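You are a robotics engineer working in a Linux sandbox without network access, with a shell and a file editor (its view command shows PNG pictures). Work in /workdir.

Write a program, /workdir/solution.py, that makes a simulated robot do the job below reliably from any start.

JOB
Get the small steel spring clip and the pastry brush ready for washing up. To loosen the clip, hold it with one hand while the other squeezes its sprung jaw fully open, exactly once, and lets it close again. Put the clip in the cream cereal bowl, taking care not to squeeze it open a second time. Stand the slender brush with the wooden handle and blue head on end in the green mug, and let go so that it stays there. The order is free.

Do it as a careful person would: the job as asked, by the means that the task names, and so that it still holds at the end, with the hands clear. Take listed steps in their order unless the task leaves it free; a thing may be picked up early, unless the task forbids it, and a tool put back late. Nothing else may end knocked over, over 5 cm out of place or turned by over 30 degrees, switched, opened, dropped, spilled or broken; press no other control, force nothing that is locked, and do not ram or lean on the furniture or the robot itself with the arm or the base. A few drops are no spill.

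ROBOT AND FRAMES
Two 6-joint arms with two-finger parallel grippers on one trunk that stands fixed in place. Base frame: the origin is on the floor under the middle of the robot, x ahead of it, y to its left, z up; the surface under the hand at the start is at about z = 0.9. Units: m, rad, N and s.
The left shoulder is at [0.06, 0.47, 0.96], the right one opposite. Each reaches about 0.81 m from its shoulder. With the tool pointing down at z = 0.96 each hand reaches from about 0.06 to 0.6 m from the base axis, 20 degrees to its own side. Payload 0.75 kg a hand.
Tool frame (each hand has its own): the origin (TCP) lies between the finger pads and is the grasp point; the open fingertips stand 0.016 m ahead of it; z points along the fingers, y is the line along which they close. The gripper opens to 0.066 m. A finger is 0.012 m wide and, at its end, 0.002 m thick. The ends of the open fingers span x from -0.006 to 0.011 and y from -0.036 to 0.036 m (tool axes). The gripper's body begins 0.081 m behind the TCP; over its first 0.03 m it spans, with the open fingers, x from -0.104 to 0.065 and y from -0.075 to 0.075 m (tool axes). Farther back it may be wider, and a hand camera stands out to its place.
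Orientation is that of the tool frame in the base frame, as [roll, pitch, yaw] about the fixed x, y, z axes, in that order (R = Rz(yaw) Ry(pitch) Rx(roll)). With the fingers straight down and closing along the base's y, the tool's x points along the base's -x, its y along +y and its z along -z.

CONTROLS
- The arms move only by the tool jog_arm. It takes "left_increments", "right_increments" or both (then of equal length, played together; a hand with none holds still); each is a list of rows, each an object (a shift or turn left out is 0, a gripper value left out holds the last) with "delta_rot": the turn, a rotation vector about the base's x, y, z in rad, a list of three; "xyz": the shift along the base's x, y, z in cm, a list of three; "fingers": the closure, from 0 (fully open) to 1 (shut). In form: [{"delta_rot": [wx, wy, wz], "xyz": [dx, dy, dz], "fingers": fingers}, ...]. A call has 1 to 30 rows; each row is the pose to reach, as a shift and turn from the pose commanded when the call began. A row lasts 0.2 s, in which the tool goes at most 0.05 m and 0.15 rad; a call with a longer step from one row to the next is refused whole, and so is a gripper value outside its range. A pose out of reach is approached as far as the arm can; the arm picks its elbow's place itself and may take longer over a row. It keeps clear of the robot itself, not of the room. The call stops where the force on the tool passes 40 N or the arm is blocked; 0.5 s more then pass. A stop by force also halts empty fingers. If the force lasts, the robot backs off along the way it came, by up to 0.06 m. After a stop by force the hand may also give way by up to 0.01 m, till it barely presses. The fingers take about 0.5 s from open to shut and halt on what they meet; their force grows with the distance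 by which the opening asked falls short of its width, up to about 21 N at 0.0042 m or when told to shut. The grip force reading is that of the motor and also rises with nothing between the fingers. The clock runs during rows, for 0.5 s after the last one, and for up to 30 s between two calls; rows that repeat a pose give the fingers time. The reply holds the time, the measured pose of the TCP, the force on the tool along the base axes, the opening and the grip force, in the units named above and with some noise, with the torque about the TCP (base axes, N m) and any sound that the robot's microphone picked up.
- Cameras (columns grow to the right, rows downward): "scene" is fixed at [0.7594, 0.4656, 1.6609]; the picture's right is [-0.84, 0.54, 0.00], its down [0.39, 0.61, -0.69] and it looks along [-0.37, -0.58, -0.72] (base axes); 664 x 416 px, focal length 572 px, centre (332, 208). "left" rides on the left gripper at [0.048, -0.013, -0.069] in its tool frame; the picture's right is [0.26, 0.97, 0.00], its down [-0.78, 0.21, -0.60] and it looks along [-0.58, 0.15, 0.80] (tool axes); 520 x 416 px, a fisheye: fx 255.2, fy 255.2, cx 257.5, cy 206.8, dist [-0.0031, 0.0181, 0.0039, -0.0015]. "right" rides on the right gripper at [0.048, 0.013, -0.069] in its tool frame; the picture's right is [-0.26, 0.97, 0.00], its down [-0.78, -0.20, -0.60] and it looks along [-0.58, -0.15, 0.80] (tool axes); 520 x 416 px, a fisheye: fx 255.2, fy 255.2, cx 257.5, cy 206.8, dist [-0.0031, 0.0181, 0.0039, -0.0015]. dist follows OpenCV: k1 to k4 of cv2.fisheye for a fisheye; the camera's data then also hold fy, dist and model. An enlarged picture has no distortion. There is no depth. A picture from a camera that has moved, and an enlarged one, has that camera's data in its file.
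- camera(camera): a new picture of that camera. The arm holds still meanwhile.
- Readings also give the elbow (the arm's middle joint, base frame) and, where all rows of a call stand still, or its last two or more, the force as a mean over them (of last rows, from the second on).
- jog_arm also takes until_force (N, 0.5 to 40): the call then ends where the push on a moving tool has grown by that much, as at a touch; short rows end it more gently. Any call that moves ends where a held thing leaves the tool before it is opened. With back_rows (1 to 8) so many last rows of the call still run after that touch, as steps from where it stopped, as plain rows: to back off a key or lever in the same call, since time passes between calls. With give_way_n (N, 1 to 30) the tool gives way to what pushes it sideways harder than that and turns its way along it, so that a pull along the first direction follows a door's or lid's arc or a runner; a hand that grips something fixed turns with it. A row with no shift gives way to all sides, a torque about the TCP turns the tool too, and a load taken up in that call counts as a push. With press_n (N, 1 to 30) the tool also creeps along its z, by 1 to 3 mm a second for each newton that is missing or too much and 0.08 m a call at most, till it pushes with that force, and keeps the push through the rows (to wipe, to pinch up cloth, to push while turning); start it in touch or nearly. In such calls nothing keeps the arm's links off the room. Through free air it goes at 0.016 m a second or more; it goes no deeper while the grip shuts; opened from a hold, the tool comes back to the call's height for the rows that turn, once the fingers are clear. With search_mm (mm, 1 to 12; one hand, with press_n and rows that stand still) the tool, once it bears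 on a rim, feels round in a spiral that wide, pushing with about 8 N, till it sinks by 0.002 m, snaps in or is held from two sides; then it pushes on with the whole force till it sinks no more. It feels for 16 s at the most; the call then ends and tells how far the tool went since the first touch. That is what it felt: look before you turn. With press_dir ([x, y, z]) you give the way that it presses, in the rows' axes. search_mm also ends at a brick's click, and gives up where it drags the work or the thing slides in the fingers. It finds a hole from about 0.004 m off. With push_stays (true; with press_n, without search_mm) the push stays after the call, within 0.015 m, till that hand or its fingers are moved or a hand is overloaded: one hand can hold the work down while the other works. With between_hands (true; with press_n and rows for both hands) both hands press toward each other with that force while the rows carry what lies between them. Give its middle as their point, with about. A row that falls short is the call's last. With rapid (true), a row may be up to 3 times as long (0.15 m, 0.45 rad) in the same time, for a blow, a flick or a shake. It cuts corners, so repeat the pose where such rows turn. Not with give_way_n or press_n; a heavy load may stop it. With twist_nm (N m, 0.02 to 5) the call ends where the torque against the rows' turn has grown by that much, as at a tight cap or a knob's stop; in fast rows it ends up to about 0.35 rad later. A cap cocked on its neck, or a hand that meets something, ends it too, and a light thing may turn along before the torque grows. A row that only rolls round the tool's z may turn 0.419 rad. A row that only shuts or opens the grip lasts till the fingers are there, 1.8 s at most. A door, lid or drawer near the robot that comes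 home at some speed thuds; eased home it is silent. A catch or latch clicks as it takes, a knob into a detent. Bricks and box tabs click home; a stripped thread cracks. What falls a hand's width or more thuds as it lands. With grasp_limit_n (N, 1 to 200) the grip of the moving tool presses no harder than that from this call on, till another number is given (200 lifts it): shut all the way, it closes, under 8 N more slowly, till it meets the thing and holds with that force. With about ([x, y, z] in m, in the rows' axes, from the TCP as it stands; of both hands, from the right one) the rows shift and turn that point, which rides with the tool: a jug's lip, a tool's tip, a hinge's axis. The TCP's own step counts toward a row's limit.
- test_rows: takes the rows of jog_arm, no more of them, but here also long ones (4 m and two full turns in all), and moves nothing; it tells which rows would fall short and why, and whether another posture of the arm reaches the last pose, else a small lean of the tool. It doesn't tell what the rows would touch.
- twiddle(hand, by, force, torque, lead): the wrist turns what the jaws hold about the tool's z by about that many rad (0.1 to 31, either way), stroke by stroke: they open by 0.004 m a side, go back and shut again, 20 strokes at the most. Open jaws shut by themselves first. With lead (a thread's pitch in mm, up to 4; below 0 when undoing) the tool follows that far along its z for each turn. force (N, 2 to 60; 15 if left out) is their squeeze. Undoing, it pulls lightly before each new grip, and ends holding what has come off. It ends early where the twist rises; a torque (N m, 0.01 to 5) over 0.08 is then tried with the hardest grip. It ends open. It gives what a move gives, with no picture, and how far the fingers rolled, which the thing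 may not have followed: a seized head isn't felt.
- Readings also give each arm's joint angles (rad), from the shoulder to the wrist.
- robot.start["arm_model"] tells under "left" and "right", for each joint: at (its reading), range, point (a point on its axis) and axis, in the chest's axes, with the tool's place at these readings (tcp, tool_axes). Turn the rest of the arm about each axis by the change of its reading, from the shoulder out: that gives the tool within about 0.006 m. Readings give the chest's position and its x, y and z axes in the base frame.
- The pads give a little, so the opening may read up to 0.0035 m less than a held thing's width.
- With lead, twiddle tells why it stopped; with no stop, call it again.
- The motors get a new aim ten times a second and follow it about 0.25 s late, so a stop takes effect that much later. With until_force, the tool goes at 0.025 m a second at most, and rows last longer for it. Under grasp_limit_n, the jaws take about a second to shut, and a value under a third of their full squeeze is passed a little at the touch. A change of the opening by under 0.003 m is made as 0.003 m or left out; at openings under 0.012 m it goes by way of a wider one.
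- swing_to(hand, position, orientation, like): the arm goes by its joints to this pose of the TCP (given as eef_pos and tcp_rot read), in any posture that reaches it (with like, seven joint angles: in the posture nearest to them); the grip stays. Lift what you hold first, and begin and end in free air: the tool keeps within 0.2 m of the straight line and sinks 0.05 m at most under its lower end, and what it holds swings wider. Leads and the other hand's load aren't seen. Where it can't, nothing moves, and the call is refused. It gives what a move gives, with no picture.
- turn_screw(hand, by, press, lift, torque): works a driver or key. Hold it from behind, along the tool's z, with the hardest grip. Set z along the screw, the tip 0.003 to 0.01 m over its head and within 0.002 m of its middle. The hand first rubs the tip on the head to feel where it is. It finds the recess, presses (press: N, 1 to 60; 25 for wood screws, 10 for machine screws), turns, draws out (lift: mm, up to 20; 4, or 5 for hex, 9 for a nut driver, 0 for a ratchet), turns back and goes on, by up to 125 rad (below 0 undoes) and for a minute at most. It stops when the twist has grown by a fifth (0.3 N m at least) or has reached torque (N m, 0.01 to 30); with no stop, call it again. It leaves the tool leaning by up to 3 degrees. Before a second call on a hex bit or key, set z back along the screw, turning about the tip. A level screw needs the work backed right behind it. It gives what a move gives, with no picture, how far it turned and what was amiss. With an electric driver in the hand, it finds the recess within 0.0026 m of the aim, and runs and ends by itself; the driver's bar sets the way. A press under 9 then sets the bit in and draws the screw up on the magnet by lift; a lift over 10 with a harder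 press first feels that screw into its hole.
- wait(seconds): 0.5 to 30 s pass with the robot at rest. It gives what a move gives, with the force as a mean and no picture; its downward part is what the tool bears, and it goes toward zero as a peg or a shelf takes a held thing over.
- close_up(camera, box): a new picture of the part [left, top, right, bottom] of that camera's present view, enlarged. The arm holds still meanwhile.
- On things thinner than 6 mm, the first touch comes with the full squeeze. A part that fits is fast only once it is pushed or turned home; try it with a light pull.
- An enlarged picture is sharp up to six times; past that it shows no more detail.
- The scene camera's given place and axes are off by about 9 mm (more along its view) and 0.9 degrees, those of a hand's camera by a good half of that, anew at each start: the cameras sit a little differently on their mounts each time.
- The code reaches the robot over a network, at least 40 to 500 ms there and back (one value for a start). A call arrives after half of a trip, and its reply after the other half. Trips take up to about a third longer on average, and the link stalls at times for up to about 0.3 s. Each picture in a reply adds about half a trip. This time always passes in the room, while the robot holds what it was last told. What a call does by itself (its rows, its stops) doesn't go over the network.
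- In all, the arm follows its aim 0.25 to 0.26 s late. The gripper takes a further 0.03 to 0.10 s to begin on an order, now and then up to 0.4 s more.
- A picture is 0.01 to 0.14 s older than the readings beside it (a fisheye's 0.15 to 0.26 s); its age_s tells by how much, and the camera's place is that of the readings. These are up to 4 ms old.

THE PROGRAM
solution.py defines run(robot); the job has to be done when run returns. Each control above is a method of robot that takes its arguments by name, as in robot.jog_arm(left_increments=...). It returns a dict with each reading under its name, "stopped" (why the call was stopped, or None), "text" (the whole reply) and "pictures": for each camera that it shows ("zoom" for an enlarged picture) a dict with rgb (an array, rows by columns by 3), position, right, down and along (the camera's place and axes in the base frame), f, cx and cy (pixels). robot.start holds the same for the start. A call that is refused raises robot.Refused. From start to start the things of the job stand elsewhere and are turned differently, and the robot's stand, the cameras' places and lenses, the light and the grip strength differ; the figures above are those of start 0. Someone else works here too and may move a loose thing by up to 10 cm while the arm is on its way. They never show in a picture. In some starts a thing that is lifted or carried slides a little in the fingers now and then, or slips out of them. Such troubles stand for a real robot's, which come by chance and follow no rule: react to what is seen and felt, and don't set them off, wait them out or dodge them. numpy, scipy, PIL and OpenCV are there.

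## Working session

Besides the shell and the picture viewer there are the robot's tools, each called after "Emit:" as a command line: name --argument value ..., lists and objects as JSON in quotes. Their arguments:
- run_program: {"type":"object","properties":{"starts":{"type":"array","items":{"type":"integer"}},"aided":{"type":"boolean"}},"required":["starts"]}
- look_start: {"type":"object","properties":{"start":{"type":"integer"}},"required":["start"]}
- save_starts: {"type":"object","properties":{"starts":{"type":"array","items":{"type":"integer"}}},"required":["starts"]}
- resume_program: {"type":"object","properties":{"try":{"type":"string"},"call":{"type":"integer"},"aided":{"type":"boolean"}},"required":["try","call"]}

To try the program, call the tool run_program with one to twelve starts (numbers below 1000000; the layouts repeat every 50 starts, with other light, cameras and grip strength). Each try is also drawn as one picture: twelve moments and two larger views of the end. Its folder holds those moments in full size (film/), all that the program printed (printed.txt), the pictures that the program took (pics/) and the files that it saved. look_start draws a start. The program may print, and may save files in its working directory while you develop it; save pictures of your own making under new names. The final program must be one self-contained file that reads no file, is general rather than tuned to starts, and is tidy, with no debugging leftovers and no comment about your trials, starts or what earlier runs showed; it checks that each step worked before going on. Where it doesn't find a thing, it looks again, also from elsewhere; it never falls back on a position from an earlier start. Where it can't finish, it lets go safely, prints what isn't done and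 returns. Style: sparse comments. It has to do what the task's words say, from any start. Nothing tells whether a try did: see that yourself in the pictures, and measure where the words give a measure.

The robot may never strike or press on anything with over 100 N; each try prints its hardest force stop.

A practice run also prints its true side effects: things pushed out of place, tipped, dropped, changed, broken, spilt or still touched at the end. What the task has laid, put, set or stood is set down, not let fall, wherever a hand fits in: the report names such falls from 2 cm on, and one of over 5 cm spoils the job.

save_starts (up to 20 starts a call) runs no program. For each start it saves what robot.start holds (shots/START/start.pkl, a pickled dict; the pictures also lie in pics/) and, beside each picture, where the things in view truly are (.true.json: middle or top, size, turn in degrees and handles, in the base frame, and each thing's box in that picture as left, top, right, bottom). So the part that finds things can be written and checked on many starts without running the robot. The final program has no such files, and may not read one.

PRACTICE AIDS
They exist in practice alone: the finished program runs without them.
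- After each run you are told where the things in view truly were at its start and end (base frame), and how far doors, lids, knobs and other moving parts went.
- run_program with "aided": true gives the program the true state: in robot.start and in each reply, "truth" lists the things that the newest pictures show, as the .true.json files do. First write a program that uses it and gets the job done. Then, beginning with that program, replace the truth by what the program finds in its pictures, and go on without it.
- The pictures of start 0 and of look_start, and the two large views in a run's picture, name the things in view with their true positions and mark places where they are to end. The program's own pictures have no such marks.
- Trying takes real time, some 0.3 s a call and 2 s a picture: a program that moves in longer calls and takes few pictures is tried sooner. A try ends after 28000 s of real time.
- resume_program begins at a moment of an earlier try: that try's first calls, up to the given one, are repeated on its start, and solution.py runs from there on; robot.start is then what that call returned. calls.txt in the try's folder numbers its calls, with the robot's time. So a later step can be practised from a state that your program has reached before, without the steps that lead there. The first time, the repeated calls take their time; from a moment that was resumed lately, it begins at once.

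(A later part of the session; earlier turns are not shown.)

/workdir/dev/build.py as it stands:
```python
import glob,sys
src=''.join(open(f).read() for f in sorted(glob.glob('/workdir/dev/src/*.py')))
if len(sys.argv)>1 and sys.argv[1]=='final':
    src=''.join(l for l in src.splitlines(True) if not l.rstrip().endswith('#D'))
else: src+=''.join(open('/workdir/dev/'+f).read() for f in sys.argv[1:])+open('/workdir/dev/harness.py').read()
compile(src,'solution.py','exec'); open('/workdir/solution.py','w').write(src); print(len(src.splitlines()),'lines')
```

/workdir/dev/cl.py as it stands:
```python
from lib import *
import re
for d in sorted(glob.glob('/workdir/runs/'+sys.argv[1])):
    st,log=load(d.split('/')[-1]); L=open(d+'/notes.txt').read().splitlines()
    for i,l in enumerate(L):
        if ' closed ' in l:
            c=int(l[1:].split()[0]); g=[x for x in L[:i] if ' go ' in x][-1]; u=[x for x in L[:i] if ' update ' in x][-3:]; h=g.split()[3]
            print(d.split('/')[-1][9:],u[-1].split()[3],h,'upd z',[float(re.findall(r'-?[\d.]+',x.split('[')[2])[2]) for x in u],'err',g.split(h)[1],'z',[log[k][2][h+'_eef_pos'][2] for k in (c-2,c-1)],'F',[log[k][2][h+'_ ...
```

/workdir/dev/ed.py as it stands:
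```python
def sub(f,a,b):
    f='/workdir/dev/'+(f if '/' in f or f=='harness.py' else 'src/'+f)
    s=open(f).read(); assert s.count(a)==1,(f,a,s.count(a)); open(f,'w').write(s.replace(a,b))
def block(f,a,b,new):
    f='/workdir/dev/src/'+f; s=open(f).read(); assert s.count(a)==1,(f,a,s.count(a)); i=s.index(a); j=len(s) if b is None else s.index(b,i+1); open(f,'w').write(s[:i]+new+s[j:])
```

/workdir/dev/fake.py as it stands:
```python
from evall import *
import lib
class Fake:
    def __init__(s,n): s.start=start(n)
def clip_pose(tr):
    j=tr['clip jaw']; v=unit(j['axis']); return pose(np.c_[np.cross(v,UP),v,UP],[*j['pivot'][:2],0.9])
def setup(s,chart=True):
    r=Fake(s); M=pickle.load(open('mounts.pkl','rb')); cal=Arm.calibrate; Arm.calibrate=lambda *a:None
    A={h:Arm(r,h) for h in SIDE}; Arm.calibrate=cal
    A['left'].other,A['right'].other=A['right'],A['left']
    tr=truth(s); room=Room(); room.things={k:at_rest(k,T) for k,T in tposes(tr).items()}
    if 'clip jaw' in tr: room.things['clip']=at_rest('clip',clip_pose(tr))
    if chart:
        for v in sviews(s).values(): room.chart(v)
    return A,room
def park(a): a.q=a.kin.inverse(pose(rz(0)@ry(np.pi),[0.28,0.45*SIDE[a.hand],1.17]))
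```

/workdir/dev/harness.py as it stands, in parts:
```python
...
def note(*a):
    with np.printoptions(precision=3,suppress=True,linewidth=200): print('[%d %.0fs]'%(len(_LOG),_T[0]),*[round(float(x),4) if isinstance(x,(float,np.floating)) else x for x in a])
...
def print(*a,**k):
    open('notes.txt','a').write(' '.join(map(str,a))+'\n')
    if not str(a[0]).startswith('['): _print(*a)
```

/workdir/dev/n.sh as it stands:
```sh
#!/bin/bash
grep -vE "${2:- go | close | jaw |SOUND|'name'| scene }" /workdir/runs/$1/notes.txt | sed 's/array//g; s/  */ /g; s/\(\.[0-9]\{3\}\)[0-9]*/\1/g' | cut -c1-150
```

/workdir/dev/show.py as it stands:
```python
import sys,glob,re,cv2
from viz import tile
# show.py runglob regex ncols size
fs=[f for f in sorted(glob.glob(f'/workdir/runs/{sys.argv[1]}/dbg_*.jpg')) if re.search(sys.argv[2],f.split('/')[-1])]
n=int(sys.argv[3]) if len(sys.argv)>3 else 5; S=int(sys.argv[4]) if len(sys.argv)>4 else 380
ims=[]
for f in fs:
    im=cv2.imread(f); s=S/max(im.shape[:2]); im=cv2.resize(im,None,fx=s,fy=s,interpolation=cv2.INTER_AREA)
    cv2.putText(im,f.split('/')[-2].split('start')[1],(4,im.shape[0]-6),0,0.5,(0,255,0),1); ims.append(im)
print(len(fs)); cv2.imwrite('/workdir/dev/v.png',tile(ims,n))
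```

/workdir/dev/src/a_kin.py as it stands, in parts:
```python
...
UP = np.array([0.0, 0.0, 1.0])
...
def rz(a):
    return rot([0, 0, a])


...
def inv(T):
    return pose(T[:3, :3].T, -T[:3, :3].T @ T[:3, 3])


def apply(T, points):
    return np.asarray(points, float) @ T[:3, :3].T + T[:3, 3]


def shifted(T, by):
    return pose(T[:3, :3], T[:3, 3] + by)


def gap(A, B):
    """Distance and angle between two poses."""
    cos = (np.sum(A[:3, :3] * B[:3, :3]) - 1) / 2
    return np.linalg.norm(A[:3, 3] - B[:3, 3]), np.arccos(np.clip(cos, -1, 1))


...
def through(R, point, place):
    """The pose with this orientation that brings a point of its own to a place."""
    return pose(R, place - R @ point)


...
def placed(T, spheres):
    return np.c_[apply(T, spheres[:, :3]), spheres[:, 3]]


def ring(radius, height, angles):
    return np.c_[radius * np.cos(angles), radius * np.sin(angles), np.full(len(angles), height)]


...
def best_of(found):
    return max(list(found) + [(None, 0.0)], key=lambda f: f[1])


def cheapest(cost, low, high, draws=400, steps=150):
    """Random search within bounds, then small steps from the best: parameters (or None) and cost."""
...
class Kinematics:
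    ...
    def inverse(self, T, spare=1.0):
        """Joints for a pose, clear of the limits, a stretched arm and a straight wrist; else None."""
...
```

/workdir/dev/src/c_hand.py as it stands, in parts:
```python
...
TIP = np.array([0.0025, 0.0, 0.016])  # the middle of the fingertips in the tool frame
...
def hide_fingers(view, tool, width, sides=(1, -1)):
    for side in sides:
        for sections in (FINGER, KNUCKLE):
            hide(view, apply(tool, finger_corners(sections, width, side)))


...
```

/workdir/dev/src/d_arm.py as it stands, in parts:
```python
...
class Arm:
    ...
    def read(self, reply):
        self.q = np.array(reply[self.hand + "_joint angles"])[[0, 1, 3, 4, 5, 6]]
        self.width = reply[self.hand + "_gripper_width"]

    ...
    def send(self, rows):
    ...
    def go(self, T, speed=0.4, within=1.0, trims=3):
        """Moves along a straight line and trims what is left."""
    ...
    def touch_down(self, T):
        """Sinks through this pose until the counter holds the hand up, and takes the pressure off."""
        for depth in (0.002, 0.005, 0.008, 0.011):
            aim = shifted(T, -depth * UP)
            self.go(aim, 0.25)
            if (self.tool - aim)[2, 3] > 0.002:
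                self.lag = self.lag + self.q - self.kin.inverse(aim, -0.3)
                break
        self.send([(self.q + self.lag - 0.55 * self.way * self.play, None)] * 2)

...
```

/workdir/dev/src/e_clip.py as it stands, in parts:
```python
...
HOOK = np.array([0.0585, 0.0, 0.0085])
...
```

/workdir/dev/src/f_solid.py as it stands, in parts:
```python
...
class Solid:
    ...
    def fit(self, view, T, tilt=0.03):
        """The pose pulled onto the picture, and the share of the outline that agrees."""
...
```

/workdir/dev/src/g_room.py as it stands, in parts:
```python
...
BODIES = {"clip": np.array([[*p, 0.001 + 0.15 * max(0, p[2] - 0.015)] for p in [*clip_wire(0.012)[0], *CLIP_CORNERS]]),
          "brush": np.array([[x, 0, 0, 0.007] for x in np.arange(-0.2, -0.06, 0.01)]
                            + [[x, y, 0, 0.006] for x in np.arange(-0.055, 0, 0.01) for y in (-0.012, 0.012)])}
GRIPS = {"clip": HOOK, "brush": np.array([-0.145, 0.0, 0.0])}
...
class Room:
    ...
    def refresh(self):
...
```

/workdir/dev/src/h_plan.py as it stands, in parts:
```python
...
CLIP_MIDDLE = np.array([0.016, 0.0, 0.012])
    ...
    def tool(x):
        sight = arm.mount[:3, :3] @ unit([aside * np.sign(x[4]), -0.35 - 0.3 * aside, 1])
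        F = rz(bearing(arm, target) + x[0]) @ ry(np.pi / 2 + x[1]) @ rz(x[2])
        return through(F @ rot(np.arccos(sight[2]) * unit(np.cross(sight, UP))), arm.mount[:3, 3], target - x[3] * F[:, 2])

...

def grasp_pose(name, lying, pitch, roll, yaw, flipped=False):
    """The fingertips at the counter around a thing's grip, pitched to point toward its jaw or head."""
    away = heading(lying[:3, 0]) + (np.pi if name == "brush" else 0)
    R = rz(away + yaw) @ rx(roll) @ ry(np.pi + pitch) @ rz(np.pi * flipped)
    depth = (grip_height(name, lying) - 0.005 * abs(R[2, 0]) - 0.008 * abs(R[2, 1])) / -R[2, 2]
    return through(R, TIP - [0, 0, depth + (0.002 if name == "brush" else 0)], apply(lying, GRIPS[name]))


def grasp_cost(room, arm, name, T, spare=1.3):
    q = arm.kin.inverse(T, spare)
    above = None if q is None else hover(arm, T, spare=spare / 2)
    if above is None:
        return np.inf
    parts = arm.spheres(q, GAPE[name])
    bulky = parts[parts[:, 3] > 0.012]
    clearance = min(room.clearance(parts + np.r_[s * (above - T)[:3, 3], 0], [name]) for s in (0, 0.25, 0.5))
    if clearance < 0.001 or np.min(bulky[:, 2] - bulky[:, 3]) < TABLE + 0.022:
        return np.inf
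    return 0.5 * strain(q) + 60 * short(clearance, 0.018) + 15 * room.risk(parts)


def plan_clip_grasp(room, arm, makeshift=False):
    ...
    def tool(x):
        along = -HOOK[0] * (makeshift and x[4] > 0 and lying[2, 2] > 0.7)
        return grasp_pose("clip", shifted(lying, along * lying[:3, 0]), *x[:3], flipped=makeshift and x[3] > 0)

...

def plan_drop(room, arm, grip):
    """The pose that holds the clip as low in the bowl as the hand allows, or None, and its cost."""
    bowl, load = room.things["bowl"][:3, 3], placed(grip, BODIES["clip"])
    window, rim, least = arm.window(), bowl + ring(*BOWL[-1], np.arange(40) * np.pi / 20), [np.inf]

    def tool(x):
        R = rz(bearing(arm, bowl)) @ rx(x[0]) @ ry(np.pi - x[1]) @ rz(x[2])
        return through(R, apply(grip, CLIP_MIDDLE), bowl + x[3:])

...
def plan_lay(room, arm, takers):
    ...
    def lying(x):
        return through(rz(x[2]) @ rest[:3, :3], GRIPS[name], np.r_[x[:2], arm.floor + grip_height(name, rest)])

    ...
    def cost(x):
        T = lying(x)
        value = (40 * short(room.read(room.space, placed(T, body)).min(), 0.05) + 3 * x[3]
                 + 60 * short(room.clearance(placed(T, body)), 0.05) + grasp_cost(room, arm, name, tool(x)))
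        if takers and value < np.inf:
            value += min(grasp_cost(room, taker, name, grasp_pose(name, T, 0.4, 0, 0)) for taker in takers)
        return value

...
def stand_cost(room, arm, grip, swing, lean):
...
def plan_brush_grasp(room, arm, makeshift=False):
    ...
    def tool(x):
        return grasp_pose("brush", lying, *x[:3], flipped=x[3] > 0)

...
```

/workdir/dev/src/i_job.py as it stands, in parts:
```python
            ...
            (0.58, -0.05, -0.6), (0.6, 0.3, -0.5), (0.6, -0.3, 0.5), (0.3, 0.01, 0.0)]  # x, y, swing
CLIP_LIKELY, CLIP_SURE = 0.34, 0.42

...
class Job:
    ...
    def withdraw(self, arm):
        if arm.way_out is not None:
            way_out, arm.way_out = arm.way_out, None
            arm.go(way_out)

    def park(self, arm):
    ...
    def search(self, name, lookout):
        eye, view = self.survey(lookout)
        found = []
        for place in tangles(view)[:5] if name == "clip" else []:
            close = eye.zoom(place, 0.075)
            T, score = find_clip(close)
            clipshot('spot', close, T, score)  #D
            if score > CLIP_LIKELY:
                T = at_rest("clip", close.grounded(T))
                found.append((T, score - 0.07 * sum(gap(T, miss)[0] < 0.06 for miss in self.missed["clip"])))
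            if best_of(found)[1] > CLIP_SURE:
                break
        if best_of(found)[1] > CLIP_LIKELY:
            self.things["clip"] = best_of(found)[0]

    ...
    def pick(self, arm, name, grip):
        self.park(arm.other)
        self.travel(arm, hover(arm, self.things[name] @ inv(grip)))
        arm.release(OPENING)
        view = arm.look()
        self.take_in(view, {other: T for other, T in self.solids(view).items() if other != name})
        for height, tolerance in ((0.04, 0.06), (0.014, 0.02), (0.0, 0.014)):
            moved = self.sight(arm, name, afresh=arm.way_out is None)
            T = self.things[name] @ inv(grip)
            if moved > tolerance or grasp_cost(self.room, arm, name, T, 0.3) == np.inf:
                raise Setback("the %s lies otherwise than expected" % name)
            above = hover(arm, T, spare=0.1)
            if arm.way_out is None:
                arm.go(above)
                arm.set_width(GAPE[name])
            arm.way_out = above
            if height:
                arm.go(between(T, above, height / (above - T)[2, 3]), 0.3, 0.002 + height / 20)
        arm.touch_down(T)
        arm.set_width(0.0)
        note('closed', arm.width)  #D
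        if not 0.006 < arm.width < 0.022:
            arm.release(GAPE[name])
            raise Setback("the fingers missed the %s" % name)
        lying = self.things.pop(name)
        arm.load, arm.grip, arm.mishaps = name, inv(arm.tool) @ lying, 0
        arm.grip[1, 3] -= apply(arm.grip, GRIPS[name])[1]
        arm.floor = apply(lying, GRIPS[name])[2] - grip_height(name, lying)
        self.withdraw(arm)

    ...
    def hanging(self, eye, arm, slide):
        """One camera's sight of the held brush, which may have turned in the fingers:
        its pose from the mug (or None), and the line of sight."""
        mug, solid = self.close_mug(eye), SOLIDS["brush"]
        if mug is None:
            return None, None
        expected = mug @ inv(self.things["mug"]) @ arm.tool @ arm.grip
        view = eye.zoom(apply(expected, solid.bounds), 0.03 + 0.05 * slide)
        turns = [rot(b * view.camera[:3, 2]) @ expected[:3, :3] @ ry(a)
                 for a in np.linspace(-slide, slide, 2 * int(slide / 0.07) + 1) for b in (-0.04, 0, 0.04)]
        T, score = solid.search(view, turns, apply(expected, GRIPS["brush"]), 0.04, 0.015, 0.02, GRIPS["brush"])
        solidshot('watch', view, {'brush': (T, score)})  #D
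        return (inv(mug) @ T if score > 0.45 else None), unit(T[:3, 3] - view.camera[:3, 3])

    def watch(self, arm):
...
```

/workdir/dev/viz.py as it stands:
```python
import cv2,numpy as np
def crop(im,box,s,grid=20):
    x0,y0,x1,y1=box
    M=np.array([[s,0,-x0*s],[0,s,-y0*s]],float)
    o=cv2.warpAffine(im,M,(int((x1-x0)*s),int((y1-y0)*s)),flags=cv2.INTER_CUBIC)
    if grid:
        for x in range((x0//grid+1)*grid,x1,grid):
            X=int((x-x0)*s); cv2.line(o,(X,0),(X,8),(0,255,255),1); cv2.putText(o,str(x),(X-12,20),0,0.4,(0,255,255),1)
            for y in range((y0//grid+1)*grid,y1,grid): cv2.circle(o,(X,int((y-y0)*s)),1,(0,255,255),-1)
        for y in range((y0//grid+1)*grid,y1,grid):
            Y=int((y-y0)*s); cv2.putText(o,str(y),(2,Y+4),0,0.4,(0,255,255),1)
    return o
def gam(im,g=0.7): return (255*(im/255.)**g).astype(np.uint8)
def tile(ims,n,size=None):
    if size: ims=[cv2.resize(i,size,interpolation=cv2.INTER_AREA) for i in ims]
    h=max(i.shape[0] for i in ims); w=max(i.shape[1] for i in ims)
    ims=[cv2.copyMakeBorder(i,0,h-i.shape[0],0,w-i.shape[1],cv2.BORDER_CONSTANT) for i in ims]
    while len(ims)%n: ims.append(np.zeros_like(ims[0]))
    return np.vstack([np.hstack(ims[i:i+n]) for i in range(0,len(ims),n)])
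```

```bash
cd /workdir/dev && export OMP_NUM_THREADS=1 OPENBLAS_NUM_THREADS=1; ./n.sh 013_start31 | head -80; python cl.py '013*'
```

```text
[1 0s] survey None {'bowl': ([0.608, 0.132, 0.9 ]), 'mug': ([ 0.516, -0.061, 0.9 ]), 'brush': ([ 0.211, -0.167, 0.9 ])} None
[4 8s] survey (0.45, -0.15, 0.0) {'mug': ([ 0.516, -0.061, 0.9 ]), 'brush': ([ 0.173, -0.192, 0.902])} [ 0.212 -0.743 0. ]
[7 15s] survey (0.45, 0.15, 0.0) {'bowl': ([0.608, 0.132, 0.9 ]), 'mug': ([ 0.516, -0.061, 0.9 ]), 'brush': ([ 0.173, -0.192, 0.902])} [-1.234 -0.907 
[8 15s] survey None {'bowl': ([0.608, 0.132, 0.9 ]), 'mug': ([ 0.515, -0.062, 0.9 ]), 'brush': ([ 0.211, -0.167, 0.9 ])} None
[9 15s] take clip False left 0.021
[12 24s] update clip [8.461 4.774 8.019] [ 6.61 -10.963 4.169]
[17 35s] update clip [-3.311 -2.323 -1.553] [ 6.428 -11.185 -0.752]
[19 38s] update clip [-0.634 -0.167 -0.469] [ 4.211 -11.156 -0.23 ]
[25 50s] closed 0.011
[27 54s] grip 0.478 0.011 [ 9.603 -0.788 -0.511] [ 0.971 -23.028 1.104]
[30 68s] grip 0.479 0.011 [ 7.539 -1.171 -3.849] [ 0.579 -18.752 -0.238]
[30 68s] room 1 0.009
[32 75s] meet 0.557 [ 9.762 -1.688 -9.695] [-1.454 2.113 0.881]
[37 84s] meet 0.568 [ 2.776 10.07 -1.049] [-1.693 -0.43 0.162]
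[42 94s] meet 0.509 [ 0.618 -5.255 0.609] [-1.232 0.076 0.587]
[48 107s] STOPPED stopped in row 3 (right hand): the held thing left the tool; the commanded pose is now the measured one
[51 112s] STOPPED stopped in row 5 (right hand): the held thing left the tool; the commanded pose is now the measured one
[53 113s] full 0.014
[62 134s] grip 0.481 0.011 [ 8.253 -1.455 -4.815] [ 2.859 -21.916 -1.544]
[64 145s] update bowl [-5.401 -2.943 -1.556] [-0.711 0.065 0.277]
[65 145s] grip 0.553 0.011 [4.863 0.485 2.28 ] [ 1.475 -18.902 -4.178]
Setback: the clip has slid in the fingers.
[66 145s] grip 0.546 0.011 [ 6.659 0.242 -1.157] [ -0.805 -20.432 -5.579]
[69 164s] update bowl [-1.465 3.427 -1.566] [-0.204 0.152 -0.122]
[70 164s] grip 0.487 0.011 [ 8.093 -0.668 -3.179] [ -2.439 -23.17 -5.837]
[75 174s] update bowl [-0.143 -2.225 0.91 ] [ 0.04 0.05 -0.125]
[76 174s] grip 0.518 0.011 [10.802 -0.628 -4.904] [ -8.09 -35.887 -8.152]
Setback: the clip has slid in the fingers.
[78 180s] grip 0.498 0.011 [10.398 -0.619 -5.25 ] [ -8.548 -34.434 -8.175]
[80 191s] update bowl [1.681 2.481 1.553] [-0.322 0.034 -0.029]
[81 191s] grip 0.490 0.011 [ 9.996 -0.323 -4.373] [ -8.53 -33.031 -10.319]
[84 199s] update bowl [-0.065 -1.467 0.564] [-0.163 0.073 0.006]
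[85 199s] grip 0.539 0.011 [10.024 -0.394 -5.195] [ -8.222 -33.301 -11.091]
[86 204s] drop [-0.003 0.001 0.044]
[92 217s] update bowl [2.168 3.813 1.781] [-0.737 -0.658 0.158]
[93 217s] take brush False right 0.441
[98 238s] update brush [ 11.898 -10.228 26.405] [ 0.005 -0.46 4.498]
[103 248s] update brush [ 56.697 56.024 -11.156] [ 0.262 -0.517 -2.321]
Setback: the brush lies otherwise than expected.
[104 252s] take brush False right 2.885
[108 264s] update brush [ 0.427 -2.454 -0.234] [-0.156 2.033 1.134]
Setback: the brush lies otherwise than expected.
[108 264s] take brush False right 4.560
[108 264s] take brush True right 2.116
[111 275s] update brush [-8.843 -3.283 5.782] [-0.113 0.123 -1.635]
[115 283s] update brush [ 6.079 1.177 -8.323] [-0.392 0.705 -0.253]
[117 286s] update brush [ 6.457 1.088 -4.833] [0.196 1.24 0.078]
Setback: the brush lies otherwise than expected.
[118 290s] take brush False left inf
[118 290s] take brush True right 2.654
[122 301s] update brush [-11.205 -4.112 11.718] [-0.038 0.021 0.013]
[126 309s] update brush [ 5.695 2.425 -8.054] [-0.331 0.335 -0.135]
[128 311s] update brush [ 7.805 1.166 -4.83 ] [0.2 0.811 0.022]
Setback: the brush lies otherwise than expected.
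[129 316s] take brush False left inf
[129 316s] take brush True left inf
Setback: no hand can get at the brush.
[130 316s] survey None {'bowl': ([0.607, 0.132, 0.9 ]), 'mug': ([ 0.515, -0.061, 0.9 ]), 'brush': ([ 0.284, -0.107, 0.901])} None
[130 316s] take brush False left inf
[130 316s] take brush True right 1.245
[134 333s] update brush [-13.626 -15.767 22.798] [-0.297 0.027 2.814]
[138 341s] update brush [ 7.044 -0.123 -11.4 ] [-0.241 0.69 -0.31 ]
[140 344s] update brush [ 7.18 1.028 -5.262] [0.265 0.855 0.112]
Setback: the brush lies otherwise than expected.
[141 348s] take brush False left inf
[141 348s] take brush True right 1.652
[145 357s] update brush [-12.029 -3.459 12.273] [-0.178 -0.039 -0.144]
[150 367s] update brush [ 6.086 2.566 -7.596] [-0.358 0.491 -0.01 ]
[152 369s] update brush [ 6.785 0.716 -4.479] [ 0.207 1.11 -0.057]
Setback: the brush lies otherwise than expected.
[153 374s] take brush False left inf
[153 374s] take brush True left inf
Setback: no hand can get at the brush.
[154 374s] survey None {'bowl': ([0.608, 0.132, 0.9 ]), 'mug': ([ 0.515, -0.061, 0.9 ]), 'brush': ([ 0.284, -0.107, 0.902])} None
[154 374s] take brush False left inf
[154 374s] take brush True right 1.244
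[158 389s] update brush [-13.188 -15.245 23.233] [-0.248 0.194 2.956]
[163 399s] update brush [ 5.844 0.153 -11.201] [-0.366 0.467 -0.187]
[165 402s] update brush [ 7.94 0.728 -5.576] [ 0.265 1.261 -0.12 ]
Setback: the brush lies otherwise than expected.
14 clip right upd z [3.918, -2.716, -0.555] err  [0.296 0.047 4.654] z [0.913, 0.913] F [[-8.4, -10.5, 9.1], [-3.9, -7.9, 8.6]] 0.0116
14 brush right upd z [13.728, -2.828, -2.591] err  [ 0.712 -0.336  4.657] z [0.9165, 0.9162] F [[2.5, 7.8, 3.1], [2.0, 6.1, 1.9]] 0.0156
15 clip left upd z [5.774, -3.399, 3.586] err  [-0.09  -0.109  2.118] z [0.9188, 0.9187] F [[4.7, -5.0, 2.9], [4.0, -3.9, 0.2]] 0.0118
15 clip left upd z [8.814, -4.465, -1.141] err  [-0.047 -1.031  3.803] z [0.9185, 0.9185] F [[5.4, -7.9, 0.3], [5.8, -6.6, 0.1]] 0.0118
15 brush right upd z [12.612, 0.127, -0.162] err  [ 1.218 -0.738  4.636] z [0.9192, 0.9201] F [[-10.8, -22.9, -5.7], [-10.9, -21.3, 0.0]] 0.0159
26 clip left upd z [5.756, -1.725, -1.635] err  [-0.689 -0.516  3.818] z [0.9185, 0.9184] F [[8.3, -5.5, -0.5], [12.7, -10.5, 1.4]] 0.0114
26 clip left upd z [6.271, -1.354, -0.838] err  [-0.39  -0.05   3.168] z [0.9205, 0.9207] F [[-8.8, 6.5, -5.6], [3.1, -1.2, 0.1]] 0.0116
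26 brush right upd z [22.441, -2.001, -2.235] err  [0.399 0.968 4.492] z [0.9265, 0.9267] F [[-4.6, -4.4, -3.1], [-2.4, -2.5, 0.3]] 0.0158
27 clip left upd z [4.902, -0.631, 1.47] err  [0.546 0.451 3.806] z [0.9247, 0.9252] F [[-5.9, 4.3, -5.6], [-4.2, 3.8, 0.1]] 0.0114
27 clip left upd z [4.013, -1.026, -0.712] err  [-0.72   0.664  2.902] z [0.9164, 0.9165] F [[0.4, -0.5, 0.0], [-5.6, 7.0, 0.8]] 0.012
27 brush right upd z [15.602, -4.385, -2.015] err  [-0.091 -1.497  4.472] z [0.9185, 0.9203] F [[6.9, 12.6, 7.4], [-12.8, -19.1, 0.0]] 0.0159
31 clip left upd z [8.019, -1.553, -0.469] err  [ 0.472 -0.61  -0.344] z [0.8988, 0.899] F [[0.5, 2.4, -2.1], [-0.1, 1.5, -0.9]] 0.0113
32 clip right upd z [4.529, 0.79, -1.693] err  [-0.109 -0.554  4.417] z [0.925, 0.9243] F [[-13.4, -19.5, -3.8], [9.5, 14.0, 6.9]] 0.0119
32 brush right upd z [21.128, -7.383, -2.593] err  [-0.036 -1.743  4.278] z [0.9194, 0.9194] F [[-3.1, -1.2, 2.0], [2.8, -0.7, 3.7]] 0.0158
43 clip left upd z [-1.238, 5.185, -1.767] err  [-0.495  0.173  5.208] z [0.9215, 0.9218] F [[18.8, -18.5, 9.8], [-7.9, 6.9, 0.3]] 0.0115
43 clip left upd z [1.847, -1.405, -1.402] err  [ 0.78  -0.118  4.4  ] z [0.9158, 0.916] F [[0.7, 0.3, -1.7], [-0.9, 2.1, 0.3]] 0.0119
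43 brush right upd z [13.913, -2.55, -3.27] err  [-0.183 -2.601  2.975] z [0.921, 0.9208] F [[14.0, 19.6, 4.4], [16.9, 23.4, 6.5]] 0.0162
47 clip left upd z [4.095, 1.263, -0.072] err  [-1.22   0.263  2.123] z [0.9176, 0.9175] F [[2.2, 0.0, 1.8], [2.3, -0.9, 1.0]] 0.0113
47 brush right upd z [-2.524, -3.533, -1.525] err  [-0.374  0.403  2.557] z [0.9159, 0.9159] F [[1.9, 5.5, -2.0], [-0.3, -0.1, 0.7]] 0.016
```

View /workdir/runs/013_start31/film.png

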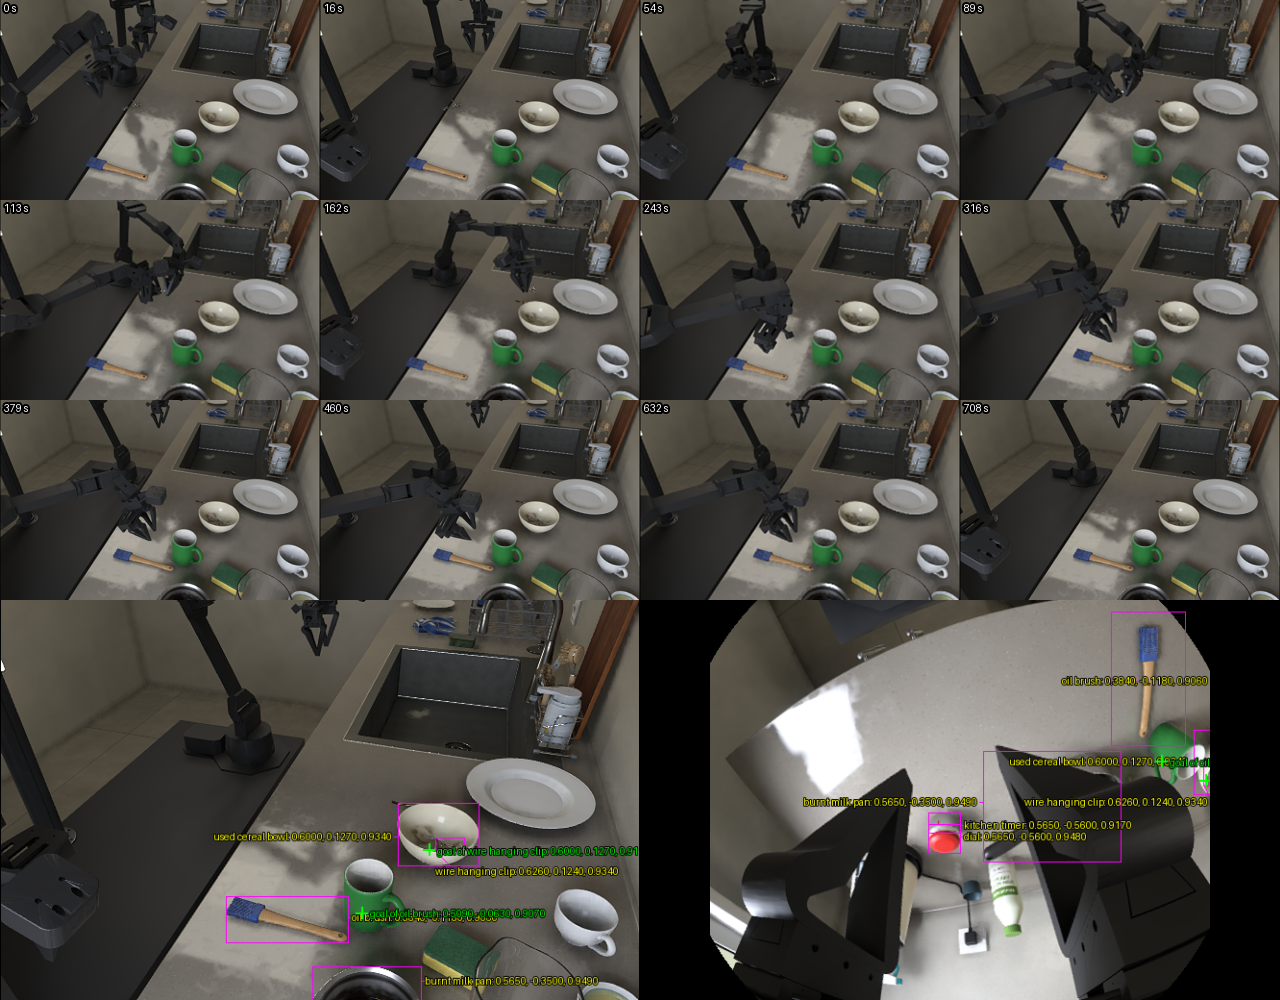

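```bash
cd /workdir/dev && export OMP_NUM_THREADS=1 OPENBLAS_NUM_THREADS=1; for s in 15 47 14 32; do echo == $s; ./n.sh 013_start$s " close | jaw |SOUND|'name'" | grep -B7 -A3 Setback; done; python show.py '013_start[13][42]' 'watch|stood' 5 380
```

```text
== 15
[1 0s] survey None {'bowl': ([0.606, 0.081, 0.9 ]), 'mug': ([ 0.551, -0.148, 0.9 ]), 'brush': ([ 0.432, -0.22 , 0.901])} None
[4 10s] survey (0.45, -0.15, 0.0) {'mug': ([ 0.551, -0.148, 0.9 ]), 'brush': ([ 0.432, -0.22 , 0.901])} [1.557 3.257 0. ]
[7 17s] survey (0.45, 0.15, 0.0) {'bowl': ([0.606, 0.081, 0.9 ]), 'mug': ([ 0.551, -0.148, 0.9 ])} [-2.068 1.28 0. ]
[8 17s] survey None {'bowl': ([0.606, 0.081, 0.9 ]), 'mug': ([ 0.551, -0.148, 0.9 ]), 'brush': ([ 0.432, -0.22 , 0.899])} None
[13 17s] take clip False left inf
[13 17s] take clip True right 1.846
Setback: the clip is not where it was.
[18 36s] survey None {'bowl': ([0.606, 0.081, 0.9 ]), 'mug': ([ 0.551, -0.148, 0.9 ]), 'brush': ([ 0.432, -0.22 , 0.899])} None
[25 55s] survey (np.float64(0.699), np.float64(-0.412), 0.0) {} [1.557 3.257 0. ]
[32 71s] survey (0.45, 0.15, 0.0) {'bowl': ([0.606, 0.081, 0.9 ]), 'mug': ([ 0.551, -0.148, 0.9 ])} [-2.434 1.55 0.001]
--
[140 344s] go right [ 1.343 -0.389 1.903]
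[141 346s] go right [ 1.218 -0.738 4.636]
[143 349s] closed 0.015
[144 354s] go right [-2.18 1.267 -0.505]
[149 369s] update mug [ 6.442 1.87 -14.333] [-0.463 0.253 -0.319]
[151 369s] watch [ 1.192 -1.741 139.06 ] [ 6.517 4.102 -1.416] ('TRUE tip', ([ -0.396, -9.038, 142.192]), 82, [1.041, 1.247])
[153 369s] scene 9.410 6.195 [ 0.6 -10.341 135.284]
Setback: the right arm has no way to its next pose.
[159 388s] update mug [ 6.17 -13.884 -21.681] [0.47 0.427 0.146]
[161 388s] watch [ 6.803 -4.728 137.921] [-8.047 -0.733 0.731] ('TRUE tip', ([ 3.962, 0.604, 145.192]), 83, [1.043, 1.251])
[163 388s] scene -3.695 4.804 [ 5.846 -1.462 139.363]
== 47
[48 107s] full 0.016
[55 124s] go right [ 1.272 -0.012 1.652]
[57 129s] grip 0.579 0.011 [-0.697 0.405 3.761] [ -0.849 -15.497 -0.29 ]
[60 145s] update bowl [ 8.429 -8.03 -1.037] [0.019 0.476 0.019]
[61 145s] grip 0.585 0.011 [0.293 0.401 3.957] [ -1.595 -19.854 0.03 ]
[62 151s] go left [ 0.143 -1.092 -0.842]
[66 160s] go left [ 0.907 0.462 -1.03 ]
Setback: the bowl is not where it was.
[68 163s] go left [0.593 0.634 0.949]
[69 163s] survey None {'bowl': ([0.527, 0.16 , 0.9 ]), 'mug': ([ 0.49 , -0.048, 0.9 ]), 'brush': ([ 0.403, -0.112, 0.9 ])} None
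[70 163s] grip 0.597 0.011 [-0.915 0.494 4.868] [ -1.572 -18.333 0.014]
--
[82 206s] go left [ 2.914 -2.912 -8.055]
[85 212s] update bowl [ 1. -0.251 -3.746] [ 0.859 -0.035 0.089]
[86 212s] take brush False right -0.099
[91 237s] update brush [ 1.986 -2.386 15.046] [ 0.756 1.13 -1.222]
[92 241s] go right [1.078 0.431 4.576]
[95 248s] go right [ 0.854 0.731 -0.361]
[96 248s] update brush [ 7.897 -36.142 2.259] [0.344 0.412 0.291]
Setback: the brush lies otherwise than expected.
[97 252s] go right [1.055 3.968 9.332]
[97 252s] take brush False right -0.098
[101 263s] update brush [ 17.842 -12.002 -2.524] [0.666 0.908 0.807]
== 14
[20 43s] go right [ 0.618 -0.794 -1.852]
[21 43s] update clip [-0.408 -0.736 -0.555] [-0.36 1.288 -0.245]
[22 46s] go right [ 1.323 -0.071 1.746]
[23 48s] go right [ 1.276 -0.491 1.833]
[24 50s] go right [0.296 0.047 4.654]
[26 52s] closed 0.011
[27 56s] go right [ -1.109 4.17 -20.192]
Setback: the right hand did not get where it was sent.
[28 56s] grip 0.593 0.011 [ 3.778 -0.225 5.729] [ 2.002 -23.353 0.166]
[30 65s] grip 0.535 0.011 [ 4.786 -0.349 5.294] [ 3.662 -23.22 0.98 ]
[30 65s] room 1 0.009
--
[88 197s] update brush [-0.226 0.599 -2.591] [0.163 1.527 0.025]
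[89 199s] go right [ 0.794 -0.102 0.514]
[90 200s] go right [ 0.184 -0.355 1.575]
[91 202s] go right [ 0.712 -0.336 4.657]
[93 205s] closed 0.015
[94 208s] go right [ 0.228 -3.881 -1.378]
[100 226s] update mug [15.116 12.102 0.332] [-0.2 2.373 0.409]
Setback: the left hand does not see the brush.
[107 241s] update mug [ -7.524 -10.092 1.761] [-0.764 1.42 -0.299]
[109 241s] watch [ 20.896 10.289 129.687] [-0.541 0.413 0.2 ] ('TRUE tip', ([ 21.14 , 3.295, 132.056]), 77, [1.029, 1.234])
[111 241s] scene 2.015 3.848 [ 21.476 8.498 128.968]
== 32
[47 101s] STOPPED stopped in row 3 (left hand): the held thing left the tool; the commanded pose is now the measured one
[48 103s] STOPPED stopped in row 5 (left hand): the held thing left the tool; the commanded pose is now the measured one
[52 108s] full 0.015
[59 124s] go left [0.925 0.88 0.574]
[61 129s] grip 0.569 0.011 [0.62 0.592 8.895] [2.109 4.395 2.147]
[63 140s] update bowl [17.746 9.041 4.968] [0.474 0.582 0.817]
[64 140s] grip 0.516 0.011 [-0.354 0.36 11.779] [0.272 3.645 1.856]
Setback: the bowl is farther than expected.
[65 140s] grip 0.520 0.011 [0.41 0.618 9.965] [-0.488 4.162 1.838]
[67 152s] update bowl [ 0.286 -0.427 0.684] [0.354 0.499 0.11 ]
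[68 152s] grip 0.516 0.011 [ 0.606 0.464 10.978] [-0.733 4.288 1.823]
--
[98 219s] closed 0.015
[99 223s] go right [ 1.629 7.301 -2.605]
[105 240s] update mug [25.597 -7.667 -7.148] [0.388 0.596 2.397]
[107 240s] watch [-15.246 -6.362 121.558] [ 2.86 -1.083 -0.507] ('TRUE tip', ([-17.777, -6.337, 124.304]), 75, [1.022, 1.224])
[109 240s] scene 3.915 1.247 [-14.151 -9.866 120.196]
[110 245s] go right [ 1.463 -0.089 1.035]
[111 245s] update mug [ 13.805 -15.62 -13.694] [0.149 0.522 1.552]
Setback: the left hand does not see the brush.
[118 261s] update mug [-1.836 1.119 0.338] [-0.221 0.282 -1.436]
[120 261s] watch [ 13.335 -7.658 129.305] [-4.76 1.135 1.704] ('TRUE tip', ([ 11.827, -11.669, 128.773]), 78, [1.027, 1.231])
[122 261s] scene 4.187 2.345 [ 13.896 -11.519 127.787]
14
```

View /workdir/dev/v.png

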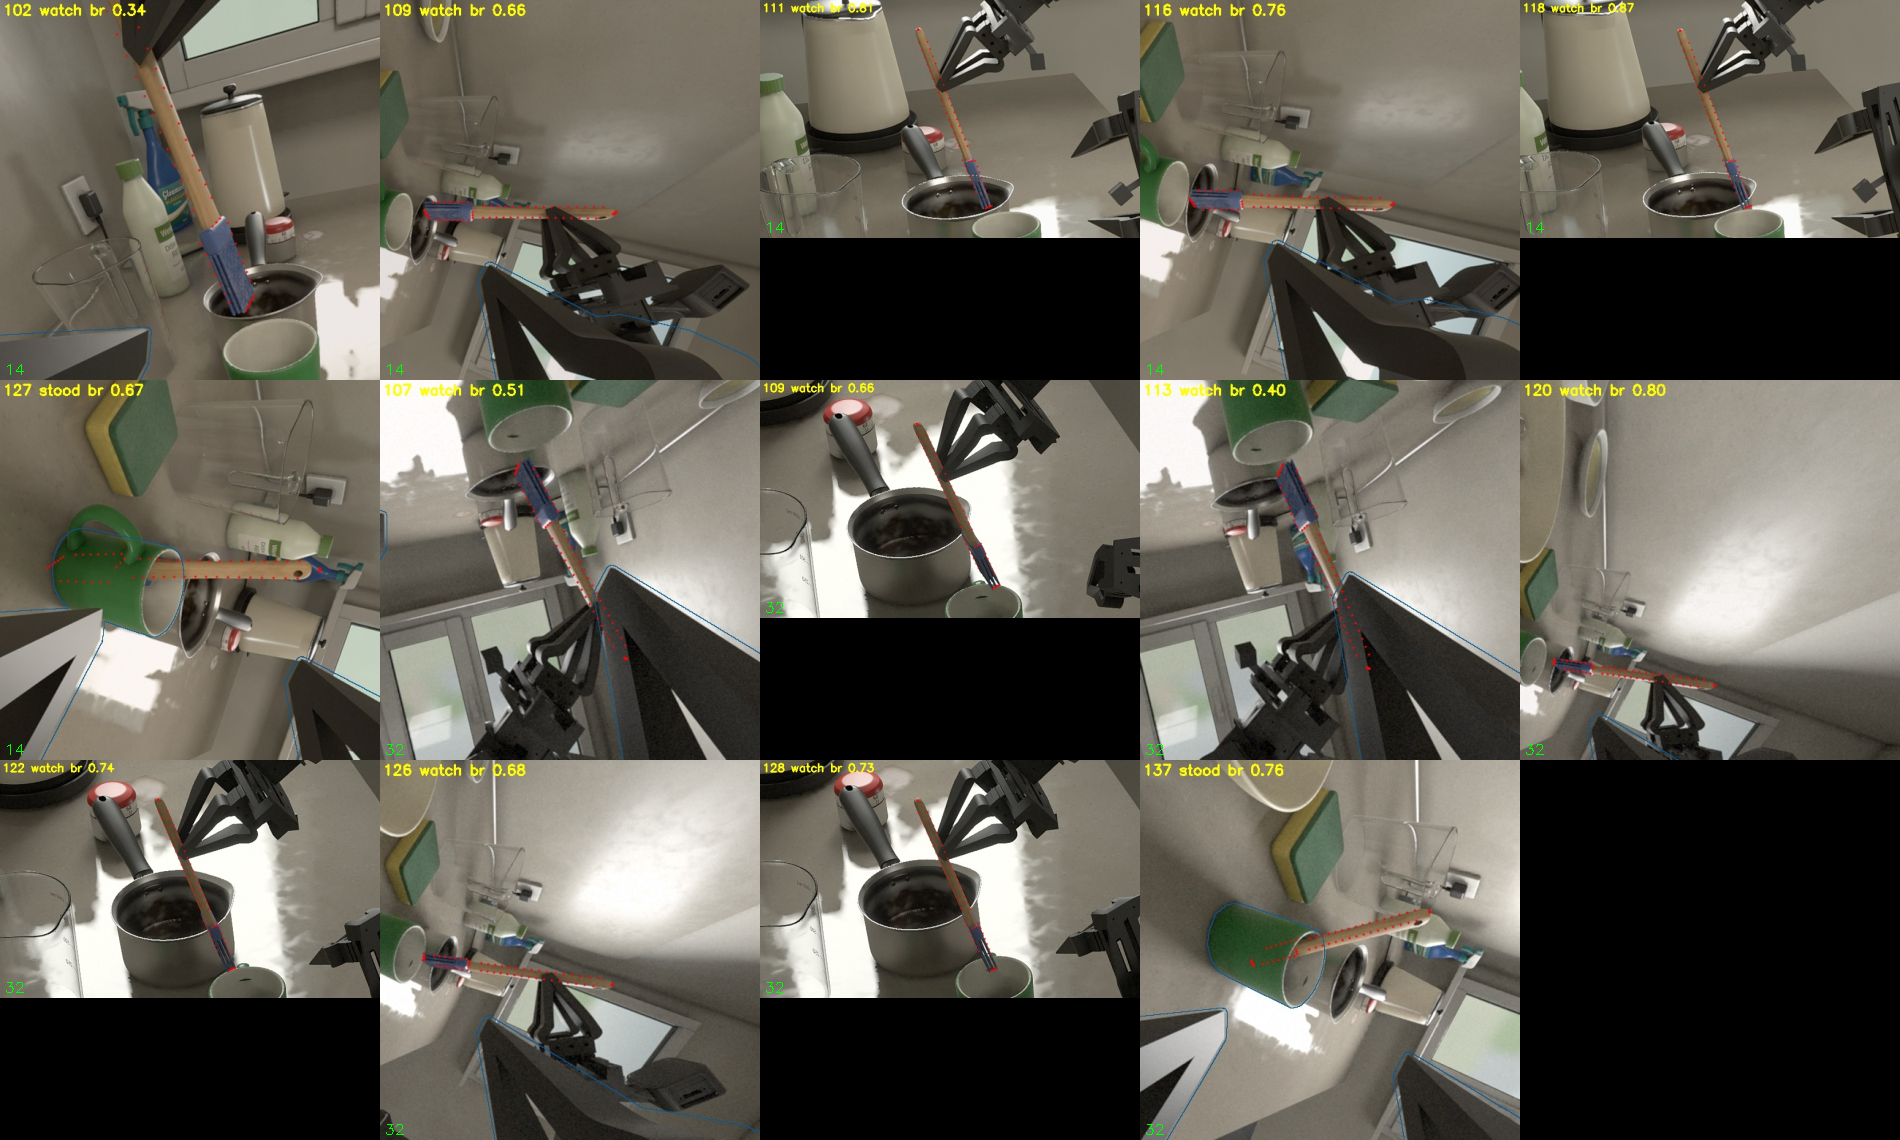

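```bash
cd /workdir/dev && export OMP_NUM_THREADS=1 OPENBLAS_NUM_THREADS=1; cat > t.py <<'E'
from ed import *
block('d_arm.py','        for depth in (0.002, 0.005','        self.send([(self.q + self.lag','''        held_up = 0.0
        for depth in (0.002, 0.005, 0.008, 0.011):
            aim = shifted(T, -depth * UP)
            self.go(aim, 0.25)
            self.lag = self.lag + self.q - self.kin.inverse(aim, -0.35)
            held_up = max(0.0, held_up + (self.tool - aim)[2, 3])
            if held_up > 0.0025:
                break
''')
sub('i_job.py','            arm.go(way_out)\n','            arm.go(way_out, within=0.012)\n')
sub('i_job.py','''                found.append((T, score - 0.07 * sum(gap(T, miss)[0] < 0.06 for miss in self.missed["clip"])))
''','''                hemmed = 1 - self.room.read(self.room.bare, apply(T, CLIP_MIDDLE) + ring(0.06, 0, np.arange(19))).mean()
                vain = sum(gap(T, miss)[0] < 0.06 for miss in self.missed["clip"])
                found.append((T, score - 0.1 * hemmed - 0.06 * vain))
                note('spot', score, hemmed, vain, T[:3, 3])  #D
''')
sub('i_job.py','CLIP_LIKELY, CLIP_SURE = 0.34, 0.42','CLIP_LIKELY, CLIP_SURE = 0.33, 0.4')
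# grasps along the thing
sub('h_plan.py','''def grasp_pose(name, lying, pitch, roll, yaw, flipped=False):
    """The fingertips at the counter around a thing's grip, pitched to point toward its jaw or head."""''',
'''def grasp_pose(name, lying, pitch, roll=0.0, yaw=0.0, along=0.0, flipped=False):
    """The fingertips at the counter around a thing, so far along from its grip and pitched toward its jaw or head."""''')
sub('h_plan.py','''apply(lying, GRIPS[name]))


def grasp_cost(room, arm, name, T, spare=1.3):''','''apply(lying, GRIPS[name] + [along, 0, 0]))


def grasp_cost(room, arm, name, T, spare=1.3):''')
sub('h_plan.py','''    return through(R, TIP - [0, 0, depth + (0.002 if name == "brush" else 0)], apply''','''    return through(R, TIP - [0, 0, depth + 0.002 * (name == "brush")], apply''')
sub('h_plan.py','if clearance < 0.001 or np.min(bulky','if clearance < 0.007 * (spare - 1) or np.min(bulky')
block('h_plan.py','''        along = -HOOK[0] * (makeshift''','def plan_drop','''        along = -HOOK[0] * (makeshift and x[3] > 0 and lying[2, 2] > 0.7)
        return grasp_pose("clip", lying, *x[:3], along, makeshift and x[4] > 0)

    def cost(x):
        return grasp_cost(room, arm, "clip", tool(x)) + np.abs(x[:3] - [0.4 * (not makeshift), 0, 0]) @ [1, 2, 2.5]

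    roll, yaw = (0.4, 0.35) if makeshift else (0.25, 0.2)
    x, least = cheapest(cost, [-0.6 if makeshift else 0.12, -roll, -yaw, -1, -1], [0.62, roll, yaw, 1, 1])
    return (None if x is None else tool(x)), least


''')
sub('h_plan.py','grasp_pose(name, T, 0.4, 0, 0)','grasp_pose(name, T, 0.4)')
block('h_plan.py','''        return grasp_pose("brush", lying, *x[:3], flipped''',None,'''        return grasp_pose("brush", lying, *x[:4], x[4] > 0)

    def cost(x):
        value = grasp_cost(room, arm, "brush", tool(x)) + np.abs(x[:4] - liked) @ [0.7, 3, 4, 15] + 0.4 * (x[4] > 0)
        return value if makeshift or value == np.inf else value + stand_cost(room, arm, inv(tool(x)) @ lying, x[5], 0.2)

    liked, along = ([0.2, 0, 0, 0.03], [-0.035, 0.065]) if makeshift else ([0.4, 0, 0, 0], [-0.008, 0.008])
    x, least = cheapest(cost, [-0.5, -0.2, -0.1, along[0], -1, -1.4], [0.6, 0.2, 0.1, along[1], 1, 1.4], 700, 300)
    return (None if x is None else tool(x)), least
''')
sub('i_job.py','if not 0.006 < arm.width < 0.022:','if not 0.006 < arm.width < 0.027:')
sub('i_job.py','''        arm.grip[1, 3] -= apply(arm.grip, GRIPS[name])[1]
''','''        arm.grip[1, 3] -= apply(arm.grip, apply(inv(arm.grip), TIP) * [1, 0, 0] + GRIPS[name] * UP)[1]
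''')
sub('i_job.py','''0.04, 0.015, 0.02, GRIPS["brush"])
''','''0.04, 0.015, 0.02, GRIPS["brush"])
        hide_fingers(view, through(arm.tool[:3, :3], apply(arm.grip, GRIPS["brush"]), apply(T, GRIPS["brush"])), arm.width)
        T, score = best_of([(T, score), solid.fit(view, T, 0.01)])
''')
E
python t.py; python build.py; cat > t2.py <<'E'
from fake import *
rng=np.random.default_rng(int(sys.argv[1])); R=[]
C=[]
for s in range(int(sys.argv[1]),50,2):
    A,room=setup(s); base=dict(room.things)
    if len(base)<4: print(s,'missing',set(base)); continue
    C.append(np.r_[apply(base['clip'],CLIP_MIDDLE)[:2],base['bowl'][:2,3],base['mug'][:2,3]])
    for name in ('clip','brush'):
        for k in range(3):
            while True:
                room.things=dict(base); d=rng.uniform(0.03,0.1)*rz(rng.uniform(0,6.3))[:,0]
                room.things[name]=shifted(base[name],d); P=placed(room.things[name],BODIES[name])
                g=min(np.linalg.norm(P[:,:2]-base[n][:2,3],axis=1).min()-r for n,r in (('bowl',0.075),('mug',0.042)))
                if g>0.008 and P[:,0].mean()>0.26: break
            if g>0.06: continue
            room.refresh(); plan=plan_clip_grasp if name=='clip' else plan_brush_grasp
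            c=min(plan(room,a,True)[1] for a in A.values()); R.append((name,c))
            if c>1.5: print(s,name,'gap %.3f'%g,P[:,:2].mean(0),round(c,2),flush=True)
print(np.min(C,0),np.max(C,0))
for n in ('clip','brush'): c=np.array([r[1] for r in R if r[0]==n]); print(n,len(c),np.isinf(c).sum())
E
(python t2.py 0 > o0.txt & python t2.py 1 > o1.txt; wait); cat o0.txt o1.txt; python show.py '013_start47' '06[07]_sight' 2 520
```

```text
1861 lines
22 clip gap 0.012 [0.58 0.08] inf
46 missing {'bowl', 'mug', 'brush'}
[ 0.25  0.04  0.55 -0.16  0.48 -0.31] [ 0.54  0.34  0.72  0.18  0.6  -0.02]
clip 13 1
brush 14 0
5 brush gap 0.029 [ 0.45 -0.04] 2.84
39 missing {'clip', 'brush', 'bowl'}
43 clip gap 0.010 [0.6  0.16] 1.69
47 missing {'clip', 'brush', 'bowl'}
[ 0.24  0.    0.48  0.01  0.48 -0.2 ] [ 0.57  0.26  0.68  0.18  0.58 -0.01]
clip 19 0
brush 15 0
2
```

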